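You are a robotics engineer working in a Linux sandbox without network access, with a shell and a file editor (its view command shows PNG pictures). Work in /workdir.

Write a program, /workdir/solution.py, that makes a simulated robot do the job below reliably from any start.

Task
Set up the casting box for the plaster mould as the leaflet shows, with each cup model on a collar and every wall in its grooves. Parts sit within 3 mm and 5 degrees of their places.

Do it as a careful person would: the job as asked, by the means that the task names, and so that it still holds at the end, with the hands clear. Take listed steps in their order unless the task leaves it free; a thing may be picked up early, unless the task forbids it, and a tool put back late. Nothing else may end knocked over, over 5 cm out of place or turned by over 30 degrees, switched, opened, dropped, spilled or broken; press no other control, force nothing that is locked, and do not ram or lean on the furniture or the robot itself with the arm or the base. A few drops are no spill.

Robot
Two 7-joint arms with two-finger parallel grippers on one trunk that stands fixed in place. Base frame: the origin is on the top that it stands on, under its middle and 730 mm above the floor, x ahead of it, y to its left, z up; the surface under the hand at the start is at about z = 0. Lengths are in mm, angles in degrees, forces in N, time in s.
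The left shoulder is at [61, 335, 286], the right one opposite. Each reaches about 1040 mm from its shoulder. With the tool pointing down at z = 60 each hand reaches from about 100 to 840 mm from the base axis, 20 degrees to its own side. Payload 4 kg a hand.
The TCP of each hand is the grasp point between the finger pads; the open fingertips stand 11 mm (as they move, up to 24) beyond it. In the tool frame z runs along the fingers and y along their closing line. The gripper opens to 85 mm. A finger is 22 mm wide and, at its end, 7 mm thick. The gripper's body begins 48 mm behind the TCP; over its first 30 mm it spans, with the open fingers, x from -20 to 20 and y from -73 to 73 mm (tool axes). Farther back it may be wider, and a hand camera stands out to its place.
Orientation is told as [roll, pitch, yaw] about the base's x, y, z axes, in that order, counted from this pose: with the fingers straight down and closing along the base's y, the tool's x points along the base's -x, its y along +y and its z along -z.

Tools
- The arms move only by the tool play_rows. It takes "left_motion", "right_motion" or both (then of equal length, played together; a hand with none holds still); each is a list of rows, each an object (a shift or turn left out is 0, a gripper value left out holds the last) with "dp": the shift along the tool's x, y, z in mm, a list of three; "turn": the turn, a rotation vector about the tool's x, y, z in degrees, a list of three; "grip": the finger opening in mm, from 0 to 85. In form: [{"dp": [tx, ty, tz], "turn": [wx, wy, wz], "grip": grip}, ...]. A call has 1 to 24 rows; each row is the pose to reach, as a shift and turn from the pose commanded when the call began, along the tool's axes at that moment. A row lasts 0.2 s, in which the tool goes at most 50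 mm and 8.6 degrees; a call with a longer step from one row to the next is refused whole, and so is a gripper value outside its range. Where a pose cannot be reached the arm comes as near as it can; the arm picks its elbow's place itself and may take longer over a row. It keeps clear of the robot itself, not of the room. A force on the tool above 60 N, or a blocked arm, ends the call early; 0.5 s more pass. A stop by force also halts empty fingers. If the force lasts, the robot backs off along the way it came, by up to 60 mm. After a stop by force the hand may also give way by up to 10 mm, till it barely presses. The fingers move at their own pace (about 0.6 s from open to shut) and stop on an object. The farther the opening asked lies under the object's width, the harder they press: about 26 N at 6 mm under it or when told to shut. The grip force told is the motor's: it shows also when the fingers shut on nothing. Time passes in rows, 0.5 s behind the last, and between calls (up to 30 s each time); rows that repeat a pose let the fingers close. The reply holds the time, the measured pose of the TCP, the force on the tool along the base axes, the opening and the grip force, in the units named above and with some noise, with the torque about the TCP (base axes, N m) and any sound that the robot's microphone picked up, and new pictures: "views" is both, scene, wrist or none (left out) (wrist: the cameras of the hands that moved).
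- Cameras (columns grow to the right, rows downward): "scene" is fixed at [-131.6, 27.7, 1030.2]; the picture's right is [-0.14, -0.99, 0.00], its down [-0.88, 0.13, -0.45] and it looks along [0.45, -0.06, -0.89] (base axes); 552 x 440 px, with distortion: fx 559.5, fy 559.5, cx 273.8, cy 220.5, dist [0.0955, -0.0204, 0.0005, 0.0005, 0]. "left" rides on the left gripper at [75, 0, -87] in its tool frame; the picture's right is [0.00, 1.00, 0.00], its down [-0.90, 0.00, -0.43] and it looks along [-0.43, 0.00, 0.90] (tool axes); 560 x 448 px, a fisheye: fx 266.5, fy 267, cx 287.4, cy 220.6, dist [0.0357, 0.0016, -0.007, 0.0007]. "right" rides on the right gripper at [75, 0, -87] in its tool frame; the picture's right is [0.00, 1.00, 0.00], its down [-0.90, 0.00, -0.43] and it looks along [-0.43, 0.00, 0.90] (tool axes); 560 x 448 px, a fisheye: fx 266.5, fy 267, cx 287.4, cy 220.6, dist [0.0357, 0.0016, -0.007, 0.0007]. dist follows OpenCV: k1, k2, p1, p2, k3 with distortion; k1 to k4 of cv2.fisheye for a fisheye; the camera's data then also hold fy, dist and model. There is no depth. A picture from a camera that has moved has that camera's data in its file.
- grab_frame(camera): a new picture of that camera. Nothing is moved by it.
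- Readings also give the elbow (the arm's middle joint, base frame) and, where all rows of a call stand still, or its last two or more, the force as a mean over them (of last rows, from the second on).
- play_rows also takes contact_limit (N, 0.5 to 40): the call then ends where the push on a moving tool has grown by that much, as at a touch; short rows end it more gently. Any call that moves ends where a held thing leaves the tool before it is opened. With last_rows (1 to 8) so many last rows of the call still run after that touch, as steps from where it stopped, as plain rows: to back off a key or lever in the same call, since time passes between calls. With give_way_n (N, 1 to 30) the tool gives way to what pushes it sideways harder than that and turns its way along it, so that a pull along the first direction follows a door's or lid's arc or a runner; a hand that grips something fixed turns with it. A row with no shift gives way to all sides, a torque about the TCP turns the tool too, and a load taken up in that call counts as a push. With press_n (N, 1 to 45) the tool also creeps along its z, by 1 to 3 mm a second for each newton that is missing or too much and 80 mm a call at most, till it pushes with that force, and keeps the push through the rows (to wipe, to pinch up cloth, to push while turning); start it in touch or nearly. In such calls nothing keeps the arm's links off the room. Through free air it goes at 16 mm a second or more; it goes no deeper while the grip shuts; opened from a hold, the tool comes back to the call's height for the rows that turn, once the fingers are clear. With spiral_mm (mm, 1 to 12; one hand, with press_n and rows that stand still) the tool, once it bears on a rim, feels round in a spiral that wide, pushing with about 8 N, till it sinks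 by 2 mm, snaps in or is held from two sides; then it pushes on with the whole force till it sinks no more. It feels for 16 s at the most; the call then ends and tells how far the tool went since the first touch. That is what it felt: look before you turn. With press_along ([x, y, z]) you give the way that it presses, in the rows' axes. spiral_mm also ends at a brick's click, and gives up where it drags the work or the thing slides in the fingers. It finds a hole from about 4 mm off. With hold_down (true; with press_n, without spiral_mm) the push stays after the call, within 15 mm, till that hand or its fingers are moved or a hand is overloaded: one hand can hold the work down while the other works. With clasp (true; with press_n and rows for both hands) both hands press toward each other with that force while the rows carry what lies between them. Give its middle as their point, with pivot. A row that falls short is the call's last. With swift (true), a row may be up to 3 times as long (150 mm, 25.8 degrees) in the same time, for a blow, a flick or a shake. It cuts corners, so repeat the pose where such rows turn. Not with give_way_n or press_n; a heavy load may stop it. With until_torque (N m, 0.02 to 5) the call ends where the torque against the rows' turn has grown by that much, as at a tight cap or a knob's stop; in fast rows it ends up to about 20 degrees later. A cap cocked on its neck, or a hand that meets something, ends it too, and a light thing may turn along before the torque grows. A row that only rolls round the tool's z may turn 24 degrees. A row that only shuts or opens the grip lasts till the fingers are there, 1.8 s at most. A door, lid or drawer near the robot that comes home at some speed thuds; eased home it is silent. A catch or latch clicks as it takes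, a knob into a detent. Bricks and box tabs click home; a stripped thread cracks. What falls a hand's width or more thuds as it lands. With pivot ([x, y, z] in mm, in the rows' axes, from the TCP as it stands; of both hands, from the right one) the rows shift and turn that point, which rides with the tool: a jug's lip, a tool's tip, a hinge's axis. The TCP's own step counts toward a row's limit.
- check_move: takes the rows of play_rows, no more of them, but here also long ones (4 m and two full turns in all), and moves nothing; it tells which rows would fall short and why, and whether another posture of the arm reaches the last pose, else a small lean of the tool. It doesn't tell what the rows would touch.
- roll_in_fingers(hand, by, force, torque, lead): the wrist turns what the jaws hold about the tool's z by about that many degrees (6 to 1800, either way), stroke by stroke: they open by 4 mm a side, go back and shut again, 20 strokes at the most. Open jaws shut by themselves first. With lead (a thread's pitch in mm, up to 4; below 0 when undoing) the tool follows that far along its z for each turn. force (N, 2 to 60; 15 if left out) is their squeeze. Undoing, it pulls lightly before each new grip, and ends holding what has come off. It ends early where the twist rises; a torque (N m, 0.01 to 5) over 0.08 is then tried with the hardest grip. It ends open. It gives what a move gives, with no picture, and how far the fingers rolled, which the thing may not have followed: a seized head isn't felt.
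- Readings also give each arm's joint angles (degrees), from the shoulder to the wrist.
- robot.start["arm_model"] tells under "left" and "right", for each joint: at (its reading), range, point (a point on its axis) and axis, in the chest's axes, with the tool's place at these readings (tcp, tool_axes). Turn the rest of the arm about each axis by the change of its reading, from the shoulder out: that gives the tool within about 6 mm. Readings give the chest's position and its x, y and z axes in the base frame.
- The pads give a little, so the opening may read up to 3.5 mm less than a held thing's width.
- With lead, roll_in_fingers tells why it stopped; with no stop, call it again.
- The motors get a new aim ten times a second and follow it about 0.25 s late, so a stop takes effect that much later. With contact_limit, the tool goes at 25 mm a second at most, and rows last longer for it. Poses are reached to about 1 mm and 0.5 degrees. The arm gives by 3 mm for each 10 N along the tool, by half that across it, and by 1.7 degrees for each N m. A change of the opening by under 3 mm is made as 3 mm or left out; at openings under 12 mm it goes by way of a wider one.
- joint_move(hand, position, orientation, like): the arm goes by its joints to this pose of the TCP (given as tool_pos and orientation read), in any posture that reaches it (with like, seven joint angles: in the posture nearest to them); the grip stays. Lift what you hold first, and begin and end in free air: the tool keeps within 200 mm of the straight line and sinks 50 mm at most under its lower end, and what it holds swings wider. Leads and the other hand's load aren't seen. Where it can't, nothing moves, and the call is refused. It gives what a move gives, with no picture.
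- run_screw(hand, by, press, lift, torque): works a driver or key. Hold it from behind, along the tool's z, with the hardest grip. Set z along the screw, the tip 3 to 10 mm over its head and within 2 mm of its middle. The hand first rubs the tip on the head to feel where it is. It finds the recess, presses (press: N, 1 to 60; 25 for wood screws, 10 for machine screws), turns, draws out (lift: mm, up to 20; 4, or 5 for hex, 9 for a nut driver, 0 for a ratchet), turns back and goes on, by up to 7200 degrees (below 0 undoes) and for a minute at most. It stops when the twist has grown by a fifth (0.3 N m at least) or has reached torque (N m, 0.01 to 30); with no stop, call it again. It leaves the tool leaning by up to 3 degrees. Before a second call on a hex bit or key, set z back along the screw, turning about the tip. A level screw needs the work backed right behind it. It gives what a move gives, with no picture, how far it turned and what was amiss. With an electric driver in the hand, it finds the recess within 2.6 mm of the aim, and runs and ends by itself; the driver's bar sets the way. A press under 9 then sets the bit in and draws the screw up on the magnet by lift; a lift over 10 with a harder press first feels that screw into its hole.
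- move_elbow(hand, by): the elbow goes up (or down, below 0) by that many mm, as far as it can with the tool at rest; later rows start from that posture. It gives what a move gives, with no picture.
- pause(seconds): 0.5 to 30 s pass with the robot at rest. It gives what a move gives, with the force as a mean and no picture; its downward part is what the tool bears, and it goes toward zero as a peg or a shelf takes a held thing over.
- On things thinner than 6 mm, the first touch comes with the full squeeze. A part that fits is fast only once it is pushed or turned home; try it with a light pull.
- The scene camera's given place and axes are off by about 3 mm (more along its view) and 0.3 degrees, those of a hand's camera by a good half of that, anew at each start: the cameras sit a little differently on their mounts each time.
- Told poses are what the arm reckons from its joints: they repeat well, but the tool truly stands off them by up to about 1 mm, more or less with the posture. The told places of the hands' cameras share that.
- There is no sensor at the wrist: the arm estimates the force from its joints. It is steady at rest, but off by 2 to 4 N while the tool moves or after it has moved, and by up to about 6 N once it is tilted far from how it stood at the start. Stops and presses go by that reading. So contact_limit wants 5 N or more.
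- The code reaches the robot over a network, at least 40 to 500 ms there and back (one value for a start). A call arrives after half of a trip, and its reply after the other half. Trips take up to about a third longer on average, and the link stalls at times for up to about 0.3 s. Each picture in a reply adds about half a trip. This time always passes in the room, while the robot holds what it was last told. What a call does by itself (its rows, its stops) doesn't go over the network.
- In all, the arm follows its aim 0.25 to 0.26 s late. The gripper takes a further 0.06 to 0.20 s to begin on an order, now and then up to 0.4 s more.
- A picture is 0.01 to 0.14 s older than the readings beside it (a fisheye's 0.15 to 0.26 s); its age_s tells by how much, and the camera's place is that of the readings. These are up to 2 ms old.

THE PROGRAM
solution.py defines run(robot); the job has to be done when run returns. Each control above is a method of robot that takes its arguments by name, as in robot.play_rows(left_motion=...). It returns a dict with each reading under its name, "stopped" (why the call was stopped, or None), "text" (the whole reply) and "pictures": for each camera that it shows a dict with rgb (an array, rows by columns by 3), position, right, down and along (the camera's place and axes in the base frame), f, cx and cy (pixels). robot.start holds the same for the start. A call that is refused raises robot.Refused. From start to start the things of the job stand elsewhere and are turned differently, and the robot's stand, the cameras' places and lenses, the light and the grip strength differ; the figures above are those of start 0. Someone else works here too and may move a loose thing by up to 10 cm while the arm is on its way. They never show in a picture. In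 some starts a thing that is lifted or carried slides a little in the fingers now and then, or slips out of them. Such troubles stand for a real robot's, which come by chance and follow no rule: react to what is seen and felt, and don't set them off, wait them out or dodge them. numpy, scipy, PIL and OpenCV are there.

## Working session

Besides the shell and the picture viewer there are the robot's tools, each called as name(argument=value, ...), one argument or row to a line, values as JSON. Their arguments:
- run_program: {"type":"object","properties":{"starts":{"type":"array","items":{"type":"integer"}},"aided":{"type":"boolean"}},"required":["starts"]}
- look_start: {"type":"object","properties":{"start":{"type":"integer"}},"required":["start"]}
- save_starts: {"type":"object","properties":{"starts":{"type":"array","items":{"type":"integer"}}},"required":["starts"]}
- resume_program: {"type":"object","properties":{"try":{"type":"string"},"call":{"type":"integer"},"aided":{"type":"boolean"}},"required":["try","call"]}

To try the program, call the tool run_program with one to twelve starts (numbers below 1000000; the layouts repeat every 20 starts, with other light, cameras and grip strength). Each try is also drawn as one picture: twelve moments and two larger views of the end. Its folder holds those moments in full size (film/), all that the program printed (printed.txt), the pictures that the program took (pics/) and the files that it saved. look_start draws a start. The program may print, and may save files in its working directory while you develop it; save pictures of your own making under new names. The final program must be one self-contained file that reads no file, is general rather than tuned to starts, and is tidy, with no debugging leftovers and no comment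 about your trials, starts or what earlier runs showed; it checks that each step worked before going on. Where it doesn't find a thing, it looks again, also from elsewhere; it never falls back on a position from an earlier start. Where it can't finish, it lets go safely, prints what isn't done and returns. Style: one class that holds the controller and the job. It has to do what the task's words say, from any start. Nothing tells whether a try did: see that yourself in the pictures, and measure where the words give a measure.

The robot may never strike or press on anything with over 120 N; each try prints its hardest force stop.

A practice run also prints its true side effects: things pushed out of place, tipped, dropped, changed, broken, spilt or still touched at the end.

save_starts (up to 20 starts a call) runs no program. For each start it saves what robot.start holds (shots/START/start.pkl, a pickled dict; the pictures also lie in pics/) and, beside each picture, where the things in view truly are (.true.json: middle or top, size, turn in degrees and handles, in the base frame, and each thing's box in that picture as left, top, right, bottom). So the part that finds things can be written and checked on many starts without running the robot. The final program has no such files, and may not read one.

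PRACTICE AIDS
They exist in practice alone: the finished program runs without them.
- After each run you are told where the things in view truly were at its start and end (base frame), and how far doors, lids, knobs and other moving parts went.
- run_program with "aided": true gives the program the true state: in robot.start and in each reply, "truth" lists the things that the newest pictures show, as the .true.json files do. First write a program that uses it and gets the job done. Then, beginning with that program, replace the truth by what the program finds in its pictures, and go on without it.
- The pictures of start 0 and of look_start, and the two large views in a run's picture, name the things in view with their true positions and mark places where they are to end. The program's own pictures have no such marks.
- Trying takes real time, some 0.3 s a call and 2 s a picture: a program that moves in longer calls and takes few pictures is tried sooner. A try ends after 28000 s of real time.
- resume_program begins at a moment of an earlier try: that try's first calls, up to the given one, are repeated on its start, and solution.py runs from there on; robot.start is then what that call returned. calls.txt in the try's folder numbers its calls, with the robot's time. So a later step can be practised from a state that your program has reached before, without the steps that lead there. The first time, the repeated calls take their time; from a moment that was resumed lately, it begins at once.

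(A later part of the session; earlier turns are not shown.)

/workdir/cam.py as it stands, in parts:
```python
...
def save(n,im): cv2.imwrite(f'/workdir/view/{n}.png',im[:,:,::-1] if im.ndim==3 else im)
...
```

run_program(
  starts=[308,309,310,311,312,313,314,315],
)

```text
start 308: the program ran to its end; ended at 901 s after 364 calls; force stops 0; side effects: none; picture: runs/042_start308/film.png
truly, at the start (base frame, mm): casting base middle [256.0, 27.0, 35.0], turned 21.0 degrees; model collar middle [279.0, -182.0, 19.0], turned -11.0 degrees; cup model middle [179.0, -273.0, 26.0], turned -67.0 degrees; model collar middle [263.0, -389.0, 19.0], turned 19.0 degrees; cup model middle [423.0, -360.0, 32.0], turned 70.0 degrees; corner post middle [350.0, -180.0, 68.0], turned -98.0 degrees; corner post middle [350.0, -265.0, 68.0], turned -93.0 degrees; corner post middle [435.0, -180.0, 68.0], turned 2.0 degrees; corner post middle [435.0, -265.0, 68.0], turned 7.0 degrees; long wall middle [435.0, 305.0, 66.0], turned -90.0 degrees; long wall middle [375.0, 305.0, 66.0], turned -90.0 degrees; short wall middle [315.0, 305.0, 66.0], turned -90.0 degrees; short wall middle [255.0, 305.0, 66.0], turned -90.0 degrees; tie bar middle [455.0, 113.0, 19.0], turned -82.0 degrees; tie bar middle [465.0, -55.0, 19.0], turned -88.0 degrees; mould board middle [360.0, 15.0, 6.0], turned -90.0 degrees
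truly, at the end (base frame, mm): casting base middle [255.0, 27.0, 35.0], turned 21.0 degrees; model collar middle [217.0, 13.0, 37.0], turned -31.0 degrees; cup model middle [216.0, 12.0, 70.0], turned -31.0 degrees; model collar middle [293.0, 42.0, 38.0], turned 86.0 degrees; cup model middle [293.0, 42.0, 65.0], turned 136.0 degrees; corner post middle [324.0, 119.0, 77.0], turned -159.0 degrees; corner post middle [368.0, 7.0, 77.0], turned 111.0 degrees; corner post middle [141.0, 48.0, 73.0], turned -69.0 degrees; corner post middle [185.0, -64.0, 74.0], turned 21.0 degrees; long wall middle [232.0, 83.0, 73.0], turned -159.0 degrees; long wall middle [277.0, -29.0, 73.0], turned -159.0 degrees; short wall middle [346.0, 62.0, 75.0], turned -69.0 degrees; short wall middle [163.0, -8.0, 71.0], turned -69.0 degrees; tie bar middle [161.0, -9.0, 121.0], turned -69.0 degrees; tie bar middle [346.0, 63.0, 124.0], turned 111.0 degrees; blue t-shirt middle [328.0, -576.0, 32.0], its own corners (two of the hem, then the upper outer ends) [[249.0, -580.0, 1.0], [321.0, -572.0, 1.0], [378.0, -674.0, 1.0], [274.0, -499.0, 1.0]], the middle of its top edge [412.0, -598.0, 5.0], 20% lying open
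All parts are in their places.

start 309: the program ran to its end; ended at 938 s after 378 calls; force stops 0; side effects: none; picture: runs/042_start309/film.png
truly, at the start (base frame, mm): casting base middle [253.0, 37.0, 36.0], turned 116.0 degrees; model collar middle [260.0, -180.0, 19.0], turned -90.0 degrees; cup model middle [170.0, -386.0, 26.0], turned -120.0 degrees; model collar middle [216.0, -257.0, 19.0], turned 19.0 degrees; cup model middle [325.0, -377.0, 32.0], turned -166.0 degrees; corner post middle [350.0, -180.0, 68.0], turned -98.0 degrees; corner post middle [350.0, -265.0, 68.0], turned -93.0 degrees; corner post middle [435.0, -180.0, 68.0], turned 2.0 degrees; corner post middle [435.0, -265.0, 68.0], turned 7.0 degrees; long wall middle [435.0, 305.0, 66.0], turned -90.0 degrees; long wall middle [375.0, 305.0, 66.0], turned -90.0 degrees; short wall middle [315.0, 305.0, 66.0], turned -90.0 degrees; short wall middle [255.0, 305.0, 66.0], turned -90.0 degrees; tie bar middle [465.0, 125.0, 19.0], turned -92.0 degrees; tie bar middle [465.0, -55.0, 19.0], turned -88.0 degrees; wall holder middle [345.0, 305.0, 28.0], turned -90.0 degrees
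truly, at the end (base frame, mm): casting base middle [253.0, 37.0, 36.0], turned 116.0 degrees; model collar middle [271.0, 0.0, 39.0], turned -64.0 degrees; cup model middle [271.0, 0.0, 72.0], turned -5.0 degrees; model collar middle [235.0, 74.0, 39.0], turned 30.0 degrees; cup model middle [236.0, 74.0, 66.0], turned -112.0 degrees; corner post middle [349.0, -26.0, 77.0], turned 116.0 degrees; corner post middle [265.0, 151.0, 77.0], turned -154.0 degrees; corner post middle [157.0, 99.0, 77.0], turned -65.0 degrees; corner post middle [241.0, -78.0, 77.0], turned 26.0 degrees; long wall middle [199.0, 11.0, 74.0], turned -64.0 degrees; long wall middle [307.0, 63.0, 74.0], turned -64.0 degrees; short wall middle [296.0, -52.0, 74.0], turned 25.0 degrees; short wall middle [210.0, 125.0, 74.0], turned 25.0 degrees; tie bar middle [295.0, -53.0, 124.0], turned 26.0 degrees; tie bar middle [210.0, 127.0, 124.0], turned -155.0 degrees; blue t-shirt middle [328.0, -576.0, 32.0], its own corners (two of the hem, then the upper outer ends) [[249.0, -580.0, 1.0], [321.0, -572.0, 1.0], [378.0, -674.0, 1.0], [274.0, -499.0, 1.0]], the middle of its top edge [412.0, -598.0, 5.0], 20% lying open
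Setback: the post has slipped out of the fingers.
All parts are in their places.

start 310: the program ran to its end; ended at 936 s after 362 calls; force stops 0; side effects: none; picture: runs/042_start310/film.png
truly, at the start (base frame, mm): casting base middle [255.0, 20.0, 35.0], turned 28.0 degrees; model collar middle [441.0, -356.0, 19.0], turned 7.0 degrees; cup model middle [170.0, -360.0, 26.0], turned 123.0 degrees; model collar middle [226.0, -251.0, 19.0], turned -32.0 degrees; cup model middle [332.0, -374.0, 32.0], turned -4.0 degrees; corner post middle [350.0, -180.0, 68.0], turned -98.0 degrees; corner post middle [350.0, -265.0, 68.0], turned -93.0 degrees; corner post middle [435.0, -180.0, 68.0], turned 2.0 degrees; corner post middle [435.0, -265.0, 68.0], turned 7.0 degrees; long wall middle [435.0, 305.0, 66.0], turned -90.0 degrees; long wall middle [375.0, 305.0, 66.0], turned -90.0 degrees; short wall middle [315.0, 305.0, 66.0], turned -90.0 degrees; short wall middle [255.0, 305.0, 66.0], turned -90.0 degrees; tie bar middle [465.0, 125.0, 19.0], turned -92.0 degrees; tie bar middle [465.0, -55.0, 19.0], turned -88.0 degrees; wall holder middle [345.0, 305.0, 28.0], turned -90.0 degrees
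truly, at the end (base frame, mm): casting base middle [254.0, 20.0, 35.0], turned 28.0 degrees; model collar middle [291.0, 40.0, 39.0], turned -85.0 degrees; cup model middle [217.0, 1.0, 70.0], turned -164.0 degrees; model collar middle [218.0, 2.0, 37.0], turned -34.0 degrees; cup model middle [290.0, 39.0, 66.0], turned 38.0 degrees; corner post middle [312.0, 119.0, 77.0], turned -152.0 degrees; corner post middle [368.0, 12.0, 78.0], turned 118.0 degrees; corner post middle [139.0, 28.0, 73.0], turned -62.0 degrees; corner post middle [195.0, -78.0, 74.0], turned 28.0 degrees; long wall middle [225.0, 73.0, 73.0], turned -153.0 degrees; long wall middle [281.0, -33.0, 74.0], turned -152.0 degrees; short wall middle [340.0, 65.0, 75.0], turned -62.0 degrees; tie bar middle [165.0, -26.0, 121.0], turned -62.0 degrees; tie bar middle [340.0, 67.0, 124.0], turned 118.0 degrees; blue t-shirt middle [328.0, -576.0, 32.0], its own corners (two of the hem, then the upper outer ends) [[249.0, -580.0, 1.0], [321.0, -572.0, 1.0], [378.0, -674.0, 1.0], [274.0, -499.0, 1.0]], the middle of its top edge [412.0, -598.0, 5.0], 20% lying open; wall holder middle [345.0, 305.0, 28.0], turned -90.0 degrees
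All parts are in their places.

start 311: the program ran to its end; ended at 908 s after 365 calls; force stops 0; side effects: none; picture: runs/042_start311/film.png
truly, at the start (base frame, mm): casting base middle [341.0, 12.0, 36.0], turned -90.0 degrees; model collar middle [245.0, -178.0, 19.0], turned 149.0 degrees; cup model middle [281.0, -294.0, 38.0], turned -164.0 degrees; model collar middle [183.0, -277.0, 13.0], turned 120.0 degrees; cup model middle [376.0, -356.0, 32.0], turned -19.0 degrees; corner post middle [350.0, -180.0, 68.0], turned -98.0 degrees; corner post middle [350.0, -265.0, 68.0], turned -93.0 degrees; corner post middle [435.0, -180.0, 68.0], turned 2.0 degrees; corner post middle [435.0, -265.0, 68.0], turned 7.0 degrees; long wall middle [435.0, 305.0, 66.0], turned -90.0 degrees; long wall middle [375.0, 305.0, 66.0], turned -90.0 degrees; short wall middle [315.0, 305.0, 66.0], turned -90.0 degrees; short wall middle [255.0, 305.0, 66.0], turned -90.0 degrees; tie bar middle [465.0, 125.0, 19.0], turned -92.0 degrees; tie bar middle [465.0, -55.0, 19.0], turned -88.0 degrees; wall holder middle [345.0, 305.0, 28.0], turned -90.0 degrees
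truly, at the end (base frame, mm): casting base middle [341.0, 12.0, 36.0], turned -90.0 degrees; model collar middle [341.0, -29.0, 39.0], turned 164.0 degrees; cup model middle [341.0, 53.0, 72.0], turned 1.0 degrees; model collar middle [341.0, 53.0, 39.0], turned -179.0 degrees; cup model middle [341.0, -29.0, 66.0], turned 160.0 degrees; corner post middle [401.0, -85.0, 77.0], turned 90.0 degrees; corner post middle [401.0, 110.0, 77.0], turned 180.0 degrees; corner post middle [281.0, 110.0, 77.0], turned -90.0 degrees; corner post middle [281.0, -86.0, 77.0], turned 0.0 degrees; long wall middle [401.0, 12.0, 74.0], turned 90.0 degrees; long wall middle [281.0, 12.0, 74.0], turned -90.0 degrees; short wall middle [341.0, -85.0, 74.0], turned -180.0 degrees; tie bar middle [341.0, 112.0, 124.0], turned -180.0 degrees; tie bar middle [342.0, -87.0, 124.0], turned -180.0 degrees; blue t-shirt middle [328.0, -576.0, 32.0], its own corners (two of the hem, then the upper outer ends) [[249.0, -580.0, 1.0], [321.0, -572.0, 1.0], [378.0, -674.0, 1.0], [274.0, -499.0, 1.0]], the middle of its top edge [412.0, -598.0, 5.0], 20% lying open; wall holder middle [345.0, 305.0, 28.0], turned -90.0 degrees
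All parts are in their places.

start 312: the program ran to its end; ended at 1123 s after 397 calls; force stops 0; side effects: none; picture: runs/042_start312/film.png
truly, at the start (base frame, mm): casting base middle [316.0, 12.0, 36.0], turned -89.0 degrees; model collar middle [262.0, -201.0, 19.0], turned 101.0 degrees; cup model middle [173.0, -359.0, 26.0], turned 142.0 degrees; model collar middle [270.0, -339.0, 19.0], turned 165.0 degrees; cup model middle [381.0, -340.0, 32.0], turned -63.0 degrees; corner post middle [347.0, -183.0, 68.0], turned -97.0 degrees; corner post middle [348.0, -268.0, 68.0], turned -92.0 degrees; corner post middle [432.0, -182.0, 68.0], turned 3.0 degrees; corner post middle [433.0, -267.0, 68.0], turned 8.0 degrees; long wall middle [428.0, 303.0, 66.0], turned -89.0 degrees; long wall middle [368.0, 302.0, 66.0], turned -89.0 degrees; short wall middle [308.0, 302.0, 66.0], turned -89.0 degrees; short wall middle [248.0, 301.0, 66.0], turned -89.0 degrees; tie bar middle [460.0, 123.0, 19.0], turned -91.0 degrees; tie bar middle [448.0, -39.0, 19.0], turned -81.0 degrees; mould board middle [356.0, 12.0, 6.0], turned -89.0 degrees
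truly, at the end (base frame, mm): casting base middle [316.0, 12.0, 36.0], turned -89.0 degrees; model collar middle [315.0, 52.0, 39.0], turned 117.0 degrees; cup model middle [315.0, 52.0, 72.0], turned -112.0 degrees; model collar middle [316.0, -29.0, 39.0], turned -150.0 degrees; cup model middle [316.0, -30.0, 66.0], turned 100.0 degrees; corner post middle [374.0, 111.0, 77.0], turned -179.0 degrees; corner post middle [377.0, -85.0, 77.0], turned 90.0 degrees; corner post middle [257.0, -87.0, 77.0], turned 1.0 degrees; corner post middle [254.0, 109.0, 77.0], turned -90.0 degrees; long wall middle [376.0, 12.0, 74.0], turned -89.0 degrees; long wall middle [256.0, 11.0, 74.0], turned -89.0 degrees; short wall middle [317.0, -86.0, 74.0], turned -179.0 degrees; short wall middle [314.0, 109.0, 74.0], turned 1.0 degrees; tie bar middle [315.0, 111.0, 124.0], turned -179.0 degrees; tie bar middle [316.0, -88.0, 124.0], turned 1.0 degrees; blue t-shirt middle [328.0, -576.0, 32.0], its own corners (two of the hem, then the upper outer ends) [[249.0, -580.0, 1.0], [321.0, -572.0, 1.0], [378.0, -674.0, 1.0], [274.0, -499.0, 1.0]], the middle of its top edge [412.0, -598.0, 5.0], 20% lying open
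All parts are in their places.

start 313: the program ran to its end; ended at 848 s after 358 calls; force stops 0; side effects: none; picture: runs/042_start313/film.png
truly, at the start (base frame, mm): casting base middle [268.0, 43.0, 35.0], turned 23.0 degrees; model collar middle [277.0, -137.0, 19.0], turned -69.0 degrees; cup model middle [161.0, -237.0, 26.0], turned -176.0 degrees; model collar middle [280.0, -285.0, 19.0], turned 89.0 degrees; cup model middle [481.0, -310.0, 32.0], turned -174.0 degrees; corner post middle [350.0, -130.0, 68.0], turned -98.0 degrees; corner post middle [350.0, -215.0, 68.0], turned -93.0 degrees; corner post middle [435.0, -130.0, 68.0], turned 2.0 degrees; corner post middle [435.0, -215.0, 68.0], turned 7.0 degrees; long wall middle [435.0, 355.0, 66.0], turned -90.0 degrees; long wall middle [375.0, 355.0, 66.0], turned -90.0 degrees; short wall middle [315.0, 355.0, 66.0], turned -90.0 degrees; short wall middle [255.0, 355.0, 66.0], turned -90.0 degrees; tie bar middle [482.0, 194.0, 19.0], turned -101.0 degrees; tie bar middle [465.0, -5.0, 19.0], turned -88.0 degrees; mould board middle [360.0, 65.0, 6.0], turned -90.0 degrees
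truly, at the end (base frame, mm): casting base middle [268.0, 43.0, 35.0], turned 23.0 degrees; model collar middle [305.0, 60.0, 39.0], turned 30.0 degrees; cup model middle [229.0, 27.0, 70.0], turned -168.0 degrees; model collar middle [230.0, 27.0, 37.0], turned 127.0 degrees; cup model middle [304.0, 60.0, 66.0], turned 165.0 degrees; corner post middle [333.0, 137.0, 77.0], turned -156.0 degrees; corner post middle [381.0, 27.0, 77.0], turned 114.0 degrees; corner post middle [201.0, -51.0, 74.0], turned 22.0 degrees; corner post middle [153.0, 59.0, 74.0], turned -67.0 degrees; long wall middle [291.0, -12.0, 74.0], turned -156.0 degrees; long wall middle [243.0, 98.0, 73.0], turned -156.0 degrees; short wall middle [356.0, 82.0, 75.0], turned -66.0 degrees; short wall middle [177.0, 5.0, 72.0], turned 113.0 degrees; tie bar middle [358.0, 83.0, 124.0], turned 114.0 degrees; tie bar middle [175.0, 3.0, 121.0], turned -67.0 degrees; blue t-shirt middle [328.0, -526.0, 32.0], its own corners (two of the hem, then the upper outer ends) [[249.0, -530.0, 1.0], [321.0, -522.0, 1.0], [377.0, -624.0, 1.0], [273.0, -449.0, 1.0]], the middle of its top edge [412.0, -548.0, 5.0], 20% lying open
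All parts are in their places.

start 314: the program ran to its end; ended at 952 s after 356 calls; force stops 0; side effects: none; picture: runs/042_start314/film.png
truly, at the start (base frame, mm): casting base middle [292.0, 120.0, 36.0], turned 92.0 degrees; model collar middle [260.0, -80.0, 19.0], turned -90.0 degrees; cup model middle [287.0, -260.0, 38.0], turned -63.0 degrees; model collar middle [179.0, -163.0, 7.0], turned -103.0 degrees; cup model middle [498.0, -179.0, 32.0], turned 123.0 degrees; corner post middle [350.0, -80.0, 68.0], turned -98.0 degrees; corner post middle [350.0, -165.0, 68.0], turned -93.0 degrees; corner post middle [435.0, -80.0, 68.0], turned 2.0 degrees; corner post middle [435.0, -165.0, 68.0], turned 7.0 degrees; long wall middle [435.0, 405.0, 66.0], turned -90.0 degrees; long wall middle [375.0, 405.0, 66.0], turned -90.0 degrees; short wall middle [315.0, 405.0, 66.0], turned -90.0 degrees; short wall middle [255.0, 405.0, 66.0], turned -90.0 degrees; tie bar middle [465.0, 225.0, 19.0], turned -92.0 degrees; tie bar middle [465.0, 45.0, 19.0], turned -88.0 degrees; wall holder middle [345.0, 405.0, 28.0], turned -90.0 degrees
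truly, at the end (base frame, mm): casting base middle [292.0, 120.0, 36.0], turned 92.0 degrees; model collar middle [291.0, 161.0, 39.0], turned -133.0 degrees; cup model middle [293.0, 79.0, 72.0], turned -16.0 degrees; model collar middle [293.0, 79.0, 39.0], turned -41.0 degrees; cup model middle [291.0, 161.0, 66.0], turned 139.0 degrees; corner post middle [349.0, 220.0, 77.0], turned -178.0 degrees; corner post middle [355.0, 24.0, 77.0], turned 91.0 degrees; corner post middle [235.0, 20.0, 77.0], turned 2.0 degrees; corner post middle [230.0, 216.0, 77.0], turned -88.0 degrees; long wall middle [232.0, 118.0, 74.0], turned -89.0 degrees; long wall middle [352.0, 121.0, 74.0], turned -89.0 degrees; short wall middle [295.0, 22.0, 74.0], turned 1.0 degrees; short wall middle [289.0, 218.0, 74.0], turned -178.0 degrees; tie bar middle [290.0, 219.0, 124.0], turned -178.0 degrees; tie bar middle [294.0, 20.0, 124.0], turned 1.0 degrees; blue t-shirt middle [328.0, -476.0, 32.0], its own corners (two of the hem, then the upper outer ends) [[249.0, -480.0, 1.0], [321.0, -472.0, 1.0], [377.0, -574.0, 1.0], [273.0, -399.0, 1.0]], the middle of its top edge [412.0, -498.0, 5.0], 20% lying open
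All parts are in their places.

start 315: the program ran to its end; ended at 1084 s after 385 calls; force stops 0; side effects: none; picture: runs/042_start315/film.png
truly, at the start (base frame, mm): casting base middle [220.0, 72.0, 36.0], turned -109.0 degrees; model collar middle [222.0, -122.0, 19.0], turned -5.0 degrees; cup model middle [144.0, -326.0, 33.0], turned -115.0 degrees; model collar middle [210.0, -220.0, 19.0], turned -90.0 degrees; cup model middle [393.0, -322.0, 32.0], turned -100.0 degrees; corner post middle [300.0, -130.0, 68.0], turned -98.0 degrees; corner post middle [300.0, -215.0, 68.0], turned -93.0 degrees; corner post middle [385.0, -130.0, 68.0], turned 2.0 degrees; corner post middle [385.0, -215.0, 68.0], turned 7.0 degrees; long wall middle [385.0, 355.0, 66.0], turned -90.0 degrees; long wall middle [325.0, 355.0, 66.0], turned -90.0 degrees; short wall middle [265.0, 355.0, 66.0], turned -90.0 degrees; short wall middle [205.0, 355.0, 66.0], turned -90.0 degrees; tie bar middle [415.0, 175.0, 19.0], turned -92.0 degrees; tie bar middle [415.0, -5.0, 19.0], turned -88.0 degrees; wall holder middle [295.0, 355.0, 28.0], turned -90.0 degrees
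truly, at the end (base frame, mm): casting base middle [220.0, 72.0, 36.0], turned -109.0 degrees; model collar middle [234.0, 111.0, 39.0], turned 35.0 degrees; cup model middle [234.0, 111.0, 72.0], turned -151.0 degrees; model collar middle [207.0, 33.0, 39.0], turned 26.0 degrees; cup model middle [207.0, 33.0, 66.0], turned 91.0 degrees; corner post middle [309.0, 145.0, 77.0], turned 161.0 degrees; corner post middle [245.0, -40.0, 77.0], turned 71.0 degrees; corner post middle [132.0, -1.0, 77.0], turned -19.0 degrees; corner post middle [195.0, 184.0, 77.0], turned -109.0 degrees; long wall middle [277.0, 52.0, 74.0], turned 71.0 degrees; long wall middle [163.0, 91.0, 74.0], turned 71.0 degrees; short wall middle [188.0, -20.0, 74.0], turned 161.0 degrees; short wall middle [251.0, 164.0, 74.0], turned 161.0 degrees; tie bar middle [188.0, -23.0, 124.0], turned 161.0 degrees; tie bar middle [253.0, 166.0, 124.0], turned -19.0 degrees; blue t-shirt middle [278.0, -526.0, 32.0], its own corners (two of the hem, then the upper outer ends) [[199.0, -530.0, 1.0], [271.0, -522.0, 1.0], [327.0, -624.0, 1.0], [223.0, -449.0, 1.0]], the middle of its top edge [362.0, -548.0, 5.0], 20% lying open
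Setback: the collar is not where it was.
All parts are in their places.
```

```bash
cd /workdir && for s in 310 311; do ls runs/042_start$s/pics | tail -8; ls runs/042_start$s/film | tail -4; done
```

```text
394_right.json
394_right.png
400_right.json
400_right.png
402_right.json
402_right.png
404_right.json
404_right.png
08_482s.png
09_603s.png
10_750s.png
11_936s.png
397_right.json
397_right.png
403_right.json
403_right.png
405_right.json
405_right.png
408_right.json
408_right.png
08_475s.png
09_617s.png
10_762s.png
11_908s.png
```

View /workdir/runs/042_start310/film.png

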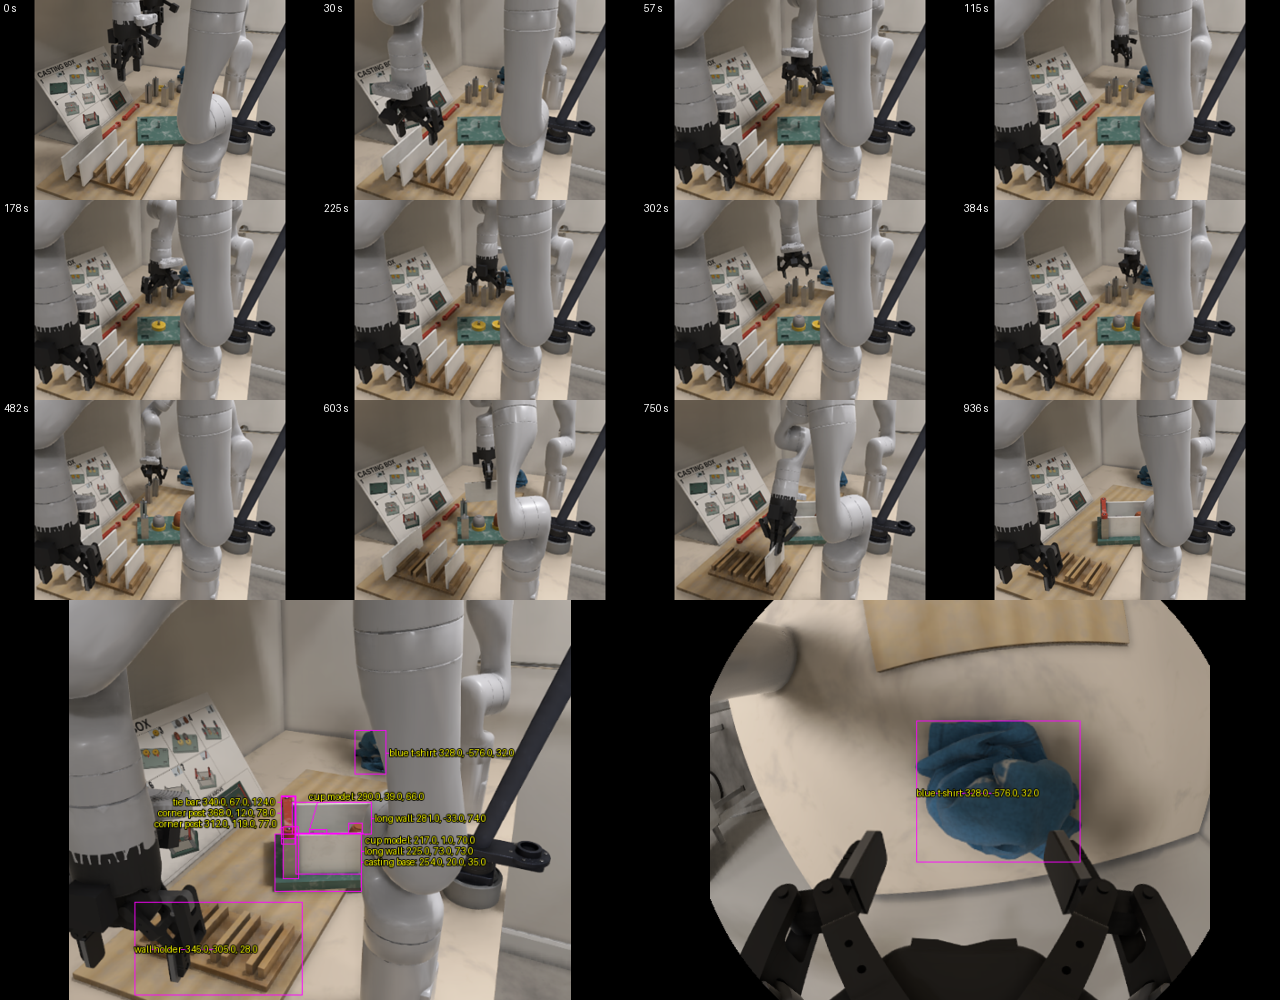

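```bash
cd /workdir && cat > lastpics.py <<'EOF'
import sys, glob
from PIL import Image, ImageDraw
run, starts = sys.argv[1], sys.argv[2:]
rows = []
for s in starts:
    f = sorted(glob.glob(f'runs/{run}_start{s}/pics/*.png'))[-3:]
    rows.append([(s, x) for x in f])
W, H = 448, 358
im = Image.new('RGB', (W*3, H*len(rows)))
for r, row in enumerate(rows):
    for c, (s, x) in enumerate(row):
        p = Image.open(x).convert('RGB').resize((W, H))
        ImageDraw.Draw(p).text((4, 4), f'{s} {x.split("/")[-1]}', fill=(255, 255, 0))
        im.paste(p, (c*W, r*H))
im.save('view/last.png')
EOF
python lastpics.py 042 310 311
```

```text
(no output)
```

View /workdir/view/last.png

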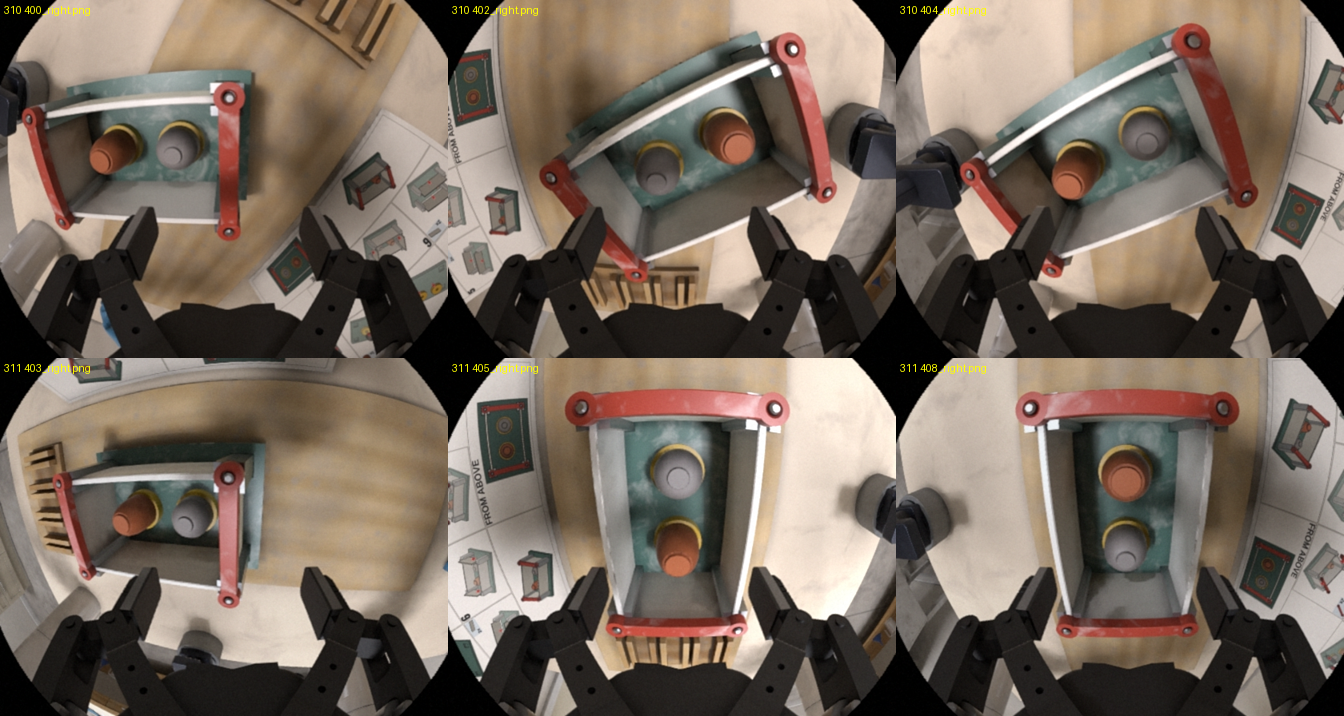

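run_program(
  starts=[316,317,318,319,320,321,322,323],
)

```text
start 316: the program ran to its end; ended at 910 s after 359 calls; force stops 0; side effects: none; picture: runs/043_start316/film.png
truly, at the start (base frame, mm): casting base middle [254.0, -81.0, 35.0], turned 24.0 degrees; model collar middle [260.0, -280.0, 19.0], turned -90.0 degrees; cup model middle [235.0, -483.0, 38.0], turned -44.0 degrees; model collar middle [242.0, -367.0, 19.0], turned -177.0 degrees; cup model middle [435.0, -429.0, 32.0], turned 74.0 degrees; corner post middle [350.0, -280.0, 68.0], turned -98.0 degrees; corner post middle [350.0, -365.0, 68.0], turned -93.0 degrees; corner post middle [435.0, -280.0, 68.0], turned 2.0 degrees; corner post middle [435.0, -365.0, 68.0], turned 7.0 degrees; long wall middle [435.0, 205.0, 66.0], turned -90.0 degrees; long wall middle [375.0, 205.0, 66.0], turned -90.0 degrees; short wall middle [315.0, 205.0, 66.0], turned -90.0 degrees; short wall middle [255.0, 205.0, 66.0], turned -90.0 degrees; tie bar middle [465.0, 25.0, 19.0], turned -92.0 degrees; tie bar middle [465.0, -155.0, 19.0], turned -88.0 degrees; mould board middle [360.0, -85.0, 6.0], turned -90.0 degrees
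truly, at the end (base frame, mm): casting base middle [253.0, -81.0, 35.0], turned 24.0 degrees; model collar middle [216.0, -97.0, 37.0], turned -67.0 degrees; cup model middle [215.0, -98.0, 70.0], turned 39.0 degrees; model collar middle [291.0, -64.0, 39.0], turned -93.0 degrees; cup model middle [290.0, -65.0, 66.0], turned 158.0 degrees; corner post middle [366.0, -97.0, 77.0], turned 113.0 degrees; corner post middle [318.0, 13.0, 77.0], turned -157.0 degrees; corner post middle [187.0, -175.0, 74.0], turned 23.0 degrees; corner post middle [139.0, -65.0, 73.0], turned -66.0 degrees; long wall middle [228.0, -26.0, 73.0], turned -157.0 degrees; long wall middle [276.0, -136.0, 73.0], turned -156.0 degrees; short wall middle [343.0, -43.0, 75.0], turned -67.0 degrees; short wall middle [163.0, -119.0, 71.0], turned -66.0 degrees; tie bar middle [161.0, -121.0, 121.0], turned -67.0 degrees; tie bar middle [343.0, -41.0, 124.0], turned 113.0 degrees; blue t-shirt middle [328.0, -676.0, 32.0], its own corners (two of the hem, then the upper outer ends) [[249.0, -680.0, 1.0], [321.0, -672.0, 1.0], [378.0, -774.0, 1.0], [274.0, -599.0, 1.0]], the middle of its top edge [412.0, -698.0, 5.0], 20% lying open
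All parts are in their places.

start 317: the program ran to its end; ended at 930 s after 374 calls; force stops 0; side effects: none; picture: runs/043_start317/film.png
truly, at the start (base frame, mm): casting base middle [310.0, 15.0, 36.0], turned 104.0 degrees; model collar middle [265.0, -201.0, 19.0], turned 88.0 degrees; cup model middle [192.0, -375.0, 33.0], turned 180.0 degrees; model collar middle [218.0, -294.0, 19.0], turned -149.0 degrees; cup model middle [371.0, -349.0, 32.0], turned -73.0 degrees; corner post middle [349.0, -194.0, 68.0], turned -98.0 degrees; corner post middle [349.0, -279.0, 68.0], turned -93.0 degrees; corner post middle [434.0, -194.0, 68.0], turned 2.0 degrees; corner post middle [434.0, -279.0, 68.0], turned 7.0 degrees; long wall middle [437.0, 291.0, 66.0], turned -90.0 degrees; long wall middle [377.0, 291.0, 66.0], turned -90.0 degrees; short wall middle [317.0, 291.0, 66.0], turned -90.0 degrees; short wall middle [257.0, 292.0, 66.0], turned -90.0 degrees; tie bar middle [466.0, 111.0, 19.0], turned -92.0 degrees; tie bar middle [465.0, -69.0, 19.0], turned -88.0 degrees; wall holder middle [347.0, 291.0, 28.0], turned -90.0 degrees
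truly, at the end (base frame, mm): casting base middle [310.0, 15.0, 36.0], turned 104.0 degrees; model collar middle [301.0, 55.0, 39.0], turned 102.0 degrees; cup model middle [320.0, -25.0, 72.0], turned -46.0 degrees; model collar middle [321.0, -24.0, 39.0], turned -75.0 degrees; cup model middle [300.0, 55.0, 66.0], turned -89.0 degrees; corner post middle [392.0, -65.0, 77.0], turned 104.0 degrees; corner post middle [345.0, 125.0, 77.0], turned -166.0 degrees; corner post middle [228.0, 96.0, 77.0], turned -76.0 degrees; corner post middle [276.0, -94.0, 77.0], turned 14.0 degrees; long wall middle [368.0, 29.0, 74.0], turned -76.0 degrees; long wall middle [252.0, 0.0, 74.0], turned -76.0 degrees; short wall middle [287.0, 110.0, 74.0], turned 14.0 degrees; short wall middle [335.0, -79.0, 74.0], turned 14.0 degrees; tie bar middle [335.0, -81.0, 124.0], turned 14.0 degrees; tie bar middle [286.0, 112.0, 124.0], turned -166.0 degrees; blue t-shirt middle [328.0, -576.0, 32.0], its own corners (two of the hem, then the upper outer ends) [[249.0, -580.0, 1.0], [321.0, -572.0, 1.0], [378.0, -674.0, 1.0], [274.0, -499.0, 1.0]], the middle of its top edge [412.0, -598.0, 5.0], 20% lying open
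Setback: the tie bar has slipped out of the fingers.
All parts are in their places.

start 318: the program ran to its end; ended at 944 s after 377 calls; force stops 0; side effects: none; picture: runs/043_start318/film.png
truly, at the start (base frame, mm): casting base middle [267.0, 51.0, 36.0], turned -47.0 degrees; model collar middle [264.0, -179.0, 19.0], turned -78.0 degrees; cup model middle [316.0, -359.0, 38.0], turned -19.0 degrees; model collar middle [201.0, -261.0, 16.0], turned -176.0 degrees; cup model middle [392.0, -351.0, 32.0], turned 38.0 degrees; corner post middle [348.0, -166.0, 68.0], turned -97.0 degrees; corner post middle [349.0, -251.0, 68.0], turned -92.0 degrees; corner post middle [433.0, -165.0, 68.0], turned 3.0 degrees; corner post middle [434.0, -250.0, 68.0], turned 8.0 degrees; long wall middle [429.0, 319.0, 66.0], turned -89.0 degrees; long wall middle [369.0, 319.0, 66.0], turned -89.0 degrees; short wall middle [309.0, 318.0, 66.0], turned -89.0 degrees; short wall middle [249.0, 318.0, 66.0], turned -89.0 degrees; tie bar middle [461.0, 140.0, 19.0], turned -91.0 degrees; tie bar middle [447.0, -61.0, 19.0], turned 90.0 degrees; wall holder middle [339.0, 319.0, 28.0], turned -89.0 degrees
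truly, at the end (base frame, mm): casting base middle [267.0, 51.0, 36.0], turned -47.0 degrees; model collar middle [240.0, 82.0, 39.0], turned 11.0 degrees; cup model middle [240.0, 82.0, 72.0], turned 69.0 degrees; model collar middle [295.0, 21.0, 39.0], turned -134.0 degrees; cup model middle [295.0, 21.0, 66.0], turned -144.0 degrees; corner post middle [289.0, -62.0, 77.0], turned 42.0 degrees; corner post middle [378.0, 20.0, 77.0], turned 133.0 degrees; corner post middle [157.0, 82.0, 77.0], turned -47.0 degrees; corner post middle [245.0, 163.0, 77.0], turned -137.0 degrees; long wall middle [312.0, 91.0, 74.0], turned -47.0 degrees; long wall middle [223.0, 10.0, 74.0], turned -47.0 degrees; short wall middle [334.0, -22.0, 74.0], turned -137.0 degrees; short wall middle [201.0, 123.0, 74.0], turned 43.0 degrees; tie bar middle [335.0, -22.0, 124.0], turned -137.0 degrees; tie bar middle [200.0, 124.0, 124.0], turned -137.0 degrees; blue t-shirt middle [328.0, -576.0, 32.0], its own corners (two of the hem, then the upper outer ends) [[249.0, -580.0, 1.0], [321.0, -572.0, 1.0], [377.0, -674.0, 1.0], [273.0, -499.0, 1.0]], the middle of its top edge [412.0, -598.0, 5.0], 20% lying open
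Setback: the fingers met something at the collar.
All parts are in their places.

start 319: the program ran to its end; ended at 1120 s after 392 calls; force stops 0; side effects: none; picture: runs/043_start319/film.png
truly, at the start (base frame, mm): casting base middle [320.0, 15.0, 36.0], turned -90.0 degrees; model collar middle [260.0, -180.0, 19.0], turned -90.0 degrees; cup model middle [174.0, -277.0, 26.0], turned 23.0 degrees; model collar middle [175.0, -359.0, 7.0], turned 2.0 degrees; cup model middle [448.0, -318.0, 32.0], turned 179.0 degrees; corner post middle [350.0, -180.0, 68.0], turned -98.0 degrees; corner post middle [350.0, -265.0, 68.0], turned -93.0 degrees; corner post middle [435.0, -180.0, 68.0], turned 2.0 degrees; corner post middle [435.0, -265.0, 68.0], turned 7.0 degrees; long wall middle [435.0, 305.0, 66.0], turned -90.0 degrees; long wall middle [375.0, 305.0, 66.0], turned -90.0 degrees; short wall middle [315.0, 305.0, 66.0], turned -90.0 degrees; short wall middle [255.0, 305.0, 66.0], turned -90.0 degrees; tie bar middle [465.0, 125.0, 19.0], turned -92.0 degrees; tie bar middle [447.0, -57.0, 19.0], turned 95.0 degrees; wall holder middle [345.0, 305.0, 28.0], turned -90.0 degrees
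truly, at the end (base frame, mm): casting base middle [320.0, 15.0, 36.0], turned -90.0 degrees; model collar middle [321.0, -26.0, 39.0], turned -120.0 degrees; cup model middle [321.0, 56.0, 72.0], turned 66.0 degrees; model collar middle [320.0, 56.0, 39.0], turned 123.0 degrees; cup model middle [321.0, -26.0, 66.0], turned -167.0 degrees; corner post middle [380.0, -82.0, 77.0], turned 90.0 degrees; corner post middle [380.0, 113.0, 77.0], turned -180.0 degrees; corner post middle [260.0, -83.0, 77.0], turned 0.0 degrees; corner post middle [260.0, 113.0, 77.0], turned -90.0 degrees; long wall middle [380.0, 15.0, 74.0], turned 90.0 degrees; long wall middle [260.0, 14.0, 74.0], turned -90.0 degrees; short wall middle [320.0, -83.0, 74.0], turned -180.0 degrees; short wall middle [320.0, 113.0, 74.0], turned 0.0 degrees; tie bar middle [320.0, -84.0, 124.0], turned 0.0 degrees; tie bar middle [320.0, 115.0, 124.0], turned 0.0 degrees; blue t-shirt middle [328.0, -576.0, 32.0], its own corners (two of the hem, then the upper outer ends) [[249.0, -580.0, 1.0], [321.0, -572.0, 1.0], [378.0, -674.0, 1.0], [274.0, -499.0, 1.0]], the middle of its top edge [412.0, -598.0, 5.0], 20% lying open
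Setback: the collar is not where it was.
Setback: the post has slipped out of the fingers.
All parts are in their places.

start 320: the program ran to its end; ended at 899 s after 378 calls; force stops 0; side effects: none; picture: runs/043_start320/film.png
truly, at the start (base frame, mm): casting base middle [248.0, -34.0, 35.0], turned -6.0 degrees; model collar middle [281.0, -218.0, 19.0], turned 13.0 degrees; cup model middle [283.0, -420.0, 38.0], turned -70.0 degrees; model collar middle [155.0, -293.0, 7.0], turned -102.0 degrees; cup model middle [350.0, -405.0, 32.0], turned -90.0 degrees; corner post middle [350.0, -230.0, 68.0], turned -98.0 degrees; corner post middle [350.0, -315.0, 68.0], turned -93.0 degrees; corner post middle [435.0, -230.0, 68.0], turned 2.0 degrees; corner post middle [435.0, -315.0, 68.0], turned 7.0 degrees; long wall middle [435.0, 255.0, 66.0], turned -90.0 degrees; long wall middle [375.0, 255.0, 66.0], turned -90.0 degrees; short wall middle [315.0, 255.0, 66.0], turned -90.0 degrees; short wall middle [255.0, 255.0, 66.0], turned -90.0 degrees; tie bar middle [465.0, 75.0, 19.0], turned -92.0 degrees; tie bar middle [492.0, -130.0, 19.0], turned -83.0 degrees; mould board middle [360.0, -35.0, 6.0], turned -90.0 degrees
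truly, at the end (base frame, mm): casting base middle [248.0, -34.0, 35.0], turned -6.0 degrees; model collar middle [289.0, -38.0, 38.0], turned -38.0 degrees; cup model middle [206.0, -29.0, 69.0], turned 14.0 degrees; model collar middle [207.0, -29.0, 37.0], turned -93.0 degrees; cup model middle [288.0, -38.0, 65.0], turned 9.0 degrees; corner post middle [338.0, -104.0, 76.0], turned 84.0 degrees; corner post middle [350.0, 16.0, 77.0], turned 174.0 degrees; corner post middle [143.0, -83.0, 73.0], turned -6.0 degrees; corner post middle [155.0, 36.0, 74.0], turned -96.0 degrees; long wall middle [254.0, 26.0, 73.0], turned 174.0 degrees; long wall middle [241.0, -94.0, 73.0], turned 174.0 degrees; short wall middle [344.0, -44.0, 74.0], turned -96.0 degrees; short wall middle [150.0, -24.0, 71.0], turned -96.0 degrees; tie bar middle [345.0, -45.0, 124.0], turned 84.0 degrees; tie bar middle [147.0, -23.0, 121.0], turned -95.0 degrees; blue t-shirt middle [328.0, -626.0, 32.0], its own corners (two of the hem, then the upper outer ends) [[249.0, -630.0, 1.0], [321.0, -622.0, 1.0], [378.0, -724.0, 1.0], [274.0, -549.0, 1.0]], the middle of its top edge [412.0, -648.0, 5.0], 20% lying open
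Setback: the long wall has slipped out of the fingers.
All parts are in their places.

start 321: the program ran to its end; ended at 981 s after 377 calls; force stops 0; side effects: none; picture: runs/043_start321/film.png
truly, at the start (base frame, mm): casting base middle [246.0, -15.0, 35.0], turned -17.0 degrees; model collar middle [271.0, -202.0, 19.0], turned -84.0 degrees; cup model middle [175.0, -371.0, 26.0], turned -54.0 degrees; model collar middle [282.0, -292.0, 19.0], turned -150.0 degrees; cup model middle [418.0, -416.0, 32.0], turned 40.0 degrees; corner post middle [350.0, -230.0, 68.0], turned -98.0 degrees; corner post middle [350.0, -315.0, 68.0], turned -93.0 degrees; corner post middle [435.0, -230.0, 68.0], turned 2.0 degrees; corner post middle [435.0, -315.0, 68.0], turned 7.0 degrees; long wall middle [435.0, 255.0, 66.0], turned -90.0 degrees; long wall middle [375.0, 255.0, 66.0], turned -90.0 degrees; short wall middle [315.0, 255.0, 66.0], turned -90.0 degrees; short wall middle [255.0, 255.0, 66.0], turned -90.0 degrees; tie bar middle [465.0, 75.0, 19.0], turned -92.0 degrees; tie bar middle [478.0, -117.0, 19.0], turned -93.0 degrees; mould board middle [360.0, -35.0, 6.0], turned -90.0 degrees
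truly, at the end (base frame, mm): casting base middle [245.0, -15.0, 35.0], turned -17.0 degrees; model collar middle [206.0, -3.0, 37.0], turned -41.0 degrees; cup model middle [205.0, -3.0, 69.0], turned 49.0 degrees; model collar middle [285.0, -26.0, 38.0], turned -140.0 degrees; cup model middle [284.0, -27.0, 65.0], turned 128.0 degrees; corner post middle [320.0, -101.0, 77.0], turned 73.0 degrees; corner post middle [356.0, 14.0, 77.0], turned 163.0 degrees; corner post middle [134.0, -44.0, 73.0], turned -17.0 degrees; corner post middle [169.0, 71.0, 74.0], turned -107.0 degrees; long wall middle [262.0, 42.0, 73.0], turned -17.0 degrees; long wall middle [227.0, -72.0, 73.0], turned 163.0 degrees; short wall middle [338.0, -44.0, 75.0], turned -107.0 degrees; tie bar middle [148.0, 14.0, 121.0], turned -107.0 degrees; tie bar middle [339.0, -43.0, 124.0], turned -107.0 degrees; blue t-shirt middle [328.0, -626.0, 32.0], its own corners (two of the hem, then the upper outer ends) [[249.0, -630.0, 1.0], [321.0, -622.0, 1.0], [378.0, -724.0, 1.0], [274.0, -549.0, 1.0]], the middle of its top edge [412.0, -648.0, 5.0], 20% lying open; wall holder middle [345.0, 255.0, 28.0], turned -90.0 degrees
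Setback: the collar has slipped out of the fingers.
Setback: the post has moved.
All parts are in their places.

start 322: the program ran to its end; ended at 946 s after 364 calls; force stops 0; side effects: none; picture: runs/043_start322/film.png
truly, at the start (base frame, mm): casting base middle [320.0, 65.0, 36.0], turned -90.0 degrees; model collar middle [260.0, -130.0, 19.0], turned -90.0 degrees; cup model middle [230.0, -336.0, 38.0], turned 0.0 degrees; model collar middle [202.0, -214.0, 17.0], turned -155.0 degrees; cup model middle [323.0, -311.0, 32.0], turned -18.0 degrees; corner post middle [350.0, -130.0, 68.0], turned -98.0 degrees; corner post middle [350.0, -215.0, 68.0], turned -93.0 degrees; corner post middle [435.0, -130.0, 68.0], turned 2.0 degrees; corner post middle [435.0, -215.0, 68.0], turned 7.0 degrees; long wall middle [435.0, 355.0, 66.0], turned -90.0 degrees; long wall middle [375.0, 355.0, 66.0], turned -90.0 degrees; short wall middle [315.0, 355.0, 66.0], turned -90.0 degrees; short wall middle [255.0, 355.0, 66.0], turned -90.0 degrees; tie bar middle [465.0, 175.0, 19.0], turned -92.0 degrees; tie bar middle [486.0, -87.0, 19.0], turned -99.0 degrees; wall holder middle [345.0, 355.0, 28.0], turned -90.0 degrees
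truly, at the end (base frame, mm): casting base middle [320.0, 65.0, 36.0], turned -90.0 degrees; model collar middle [320.0, 106.0, 39.0], turned -105.0 degrees; cup model middle [320.0, 106.0, 72.0], turned 105.0 degrees; model collar middle [320.0, 25.0, 39.0], turned -126.0 degrees; cup model middle [320.0, 24.0, 66.0], turned 42.0 degrees; corner post middle [380.0, -33.0, 77.0], turned 90.0 degrees; corner post middle [380.0, 163.0, 77.0], turned 180.0 degrees; corner post middle [260.0, 163.0, 77.0], turned -90.0 degrees; corner post middle [260.0, -33.0, 77.0], turned 0.0 degrees; long wall middle [261.0, 65.0, 74.0], turned -90.0 degrees; long wall middle [380.0, 65.0, 74.0], turned 90.0 degrees; short wall middle [320.0, -33.0, 74.0], turned -180.0 degrees; short wall middle [320.0, 163.0, 74.0], turned -180.0 degrees; tie bar middle [321.0, -35.0, 124.0], turned -180.0 degrees; tie bar middle [321.0, 165.0, 124.0], turned -180.0 degrees; blue t-shirt middle [328.0, -526.0, 32.0], its own corners (two of the hem, then the upper outer ends) [[249.0, -530.0, 1.0], [321.0, -522.0, 1.0], [377.0, -624.0, 1.0], [273.0, -449.0, 1.0]], the middle of its top edge [412.0, -548.0, 5.0], 20% lying open
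All parts are in their places.

start 323: the program ran to its end; ended at 922 s after 370 calls; force stops 0; side effects: none; picture: runs/043_start323/film.png
truly, at the start (base frame, mm): casting base middle [211.0, -79.0, 36.0], turned 58.0 degrees; model collar middle [382.0, -474.0, 19.0], turned 157.0 degrees; cup model middle [137.0, -440.0, 32.0], turned -85.0 degrees; model collar middle [233.0, -382.0, 19.0], turned 93.0 degrees; cup model middle [300.0, -463.0, 32.0], turned -90.0 degrees; corner post middle [300.0, -288.0, 68.0], turned -98.0 degrees; corner post middle [300.0, -373.0, 68.0], turned -93.0 degrees; corner post middle [385.0, -288.0, 68.0], turned 2.0 degrees; corner post middle [385.0, -373.0, 68.0], turned 7.0 degrees; long wall middle [384.0, 197.0, 66.0], turned -90.0 degrees; long wall middle [324.0, 197.0, 66.0], turned -90.0 degrees; short wall middle [264.0, 197.0, 66.0], turned -90.0 degrees; short wall middle [204.0, 197.0, 66.0], turned -90.0 degrees; tie bar middle [414.0, 17.0, 19.0], turned -92.0 degrees; tie bar middle [415.0, -163.0, 19.0], turned -88.0 degrees; blue t-shirt middle [278.0, -676.0, 32.0], its own corners (two of the hem, then the upper outer ends) [[199.0, -680.0, 1.0], [271.0, -672.0, 1.0], [327.0, -774.0, 1.0], [223.0, -599.0, 1.0]], the middle of its top edge [362.0, -698.0, 5.0], 20% lying open
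truly, at the end (base frame, mm): casting base middle [211.0, -79.0, 36.0], turned 58.0 degrees; model collar middle [233.0, -44.0, 39.0], turned -84.0 degrees; cup model middle [189.0, -114.0, 72.0], turned 3.0 degrees; model collar middle [189.0, -114.0, 39.0], turned -119.0 degrees; cup model middle [233.0, -44.0, 66.0], turned 163.0 degrees; corner post middle [313.0, -28.0, 77.0], turned 148.0 degrees; corner post middle [211.0, 36.0, 77.0], turned -122.0 degrees; corner post middle [210.0, -194.0, 77.0], turned 58.0 degrees; corner post middle [108.0, -130.0, 77.0], turned -32.0 degrees; long wall middle [160.0, -47.0, 74.0], turned -122.0 degrees; long wall middle [262.0, -111.0, 74.0], turned -122.0 degrees; short wall middle [262.0, 4.0, 74.0], turned -32.0 degrees; short wall middle [159.0, -161.0, 74.0], turned -32.0 degrees; tie bar middle [264.0, 5.0, 124.0], turned 148.0 degrees; tie bar middle [158.0, -163.0, 124.0], turned -32.0 degrees; blue t-shirt middle [278.0, -676.0, 32.0], its own corners (two of the hem, then the upper outer ends) [[199.0, -680.0, 1.0], [271.0, -672.0, 1.0], [327.0, -774.0, 1.0], [223.0, -599.0, 1.0]], the middle of its top edge [362.0, -698.0, 5.0], 20% lying open
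All parts are in their places.
```

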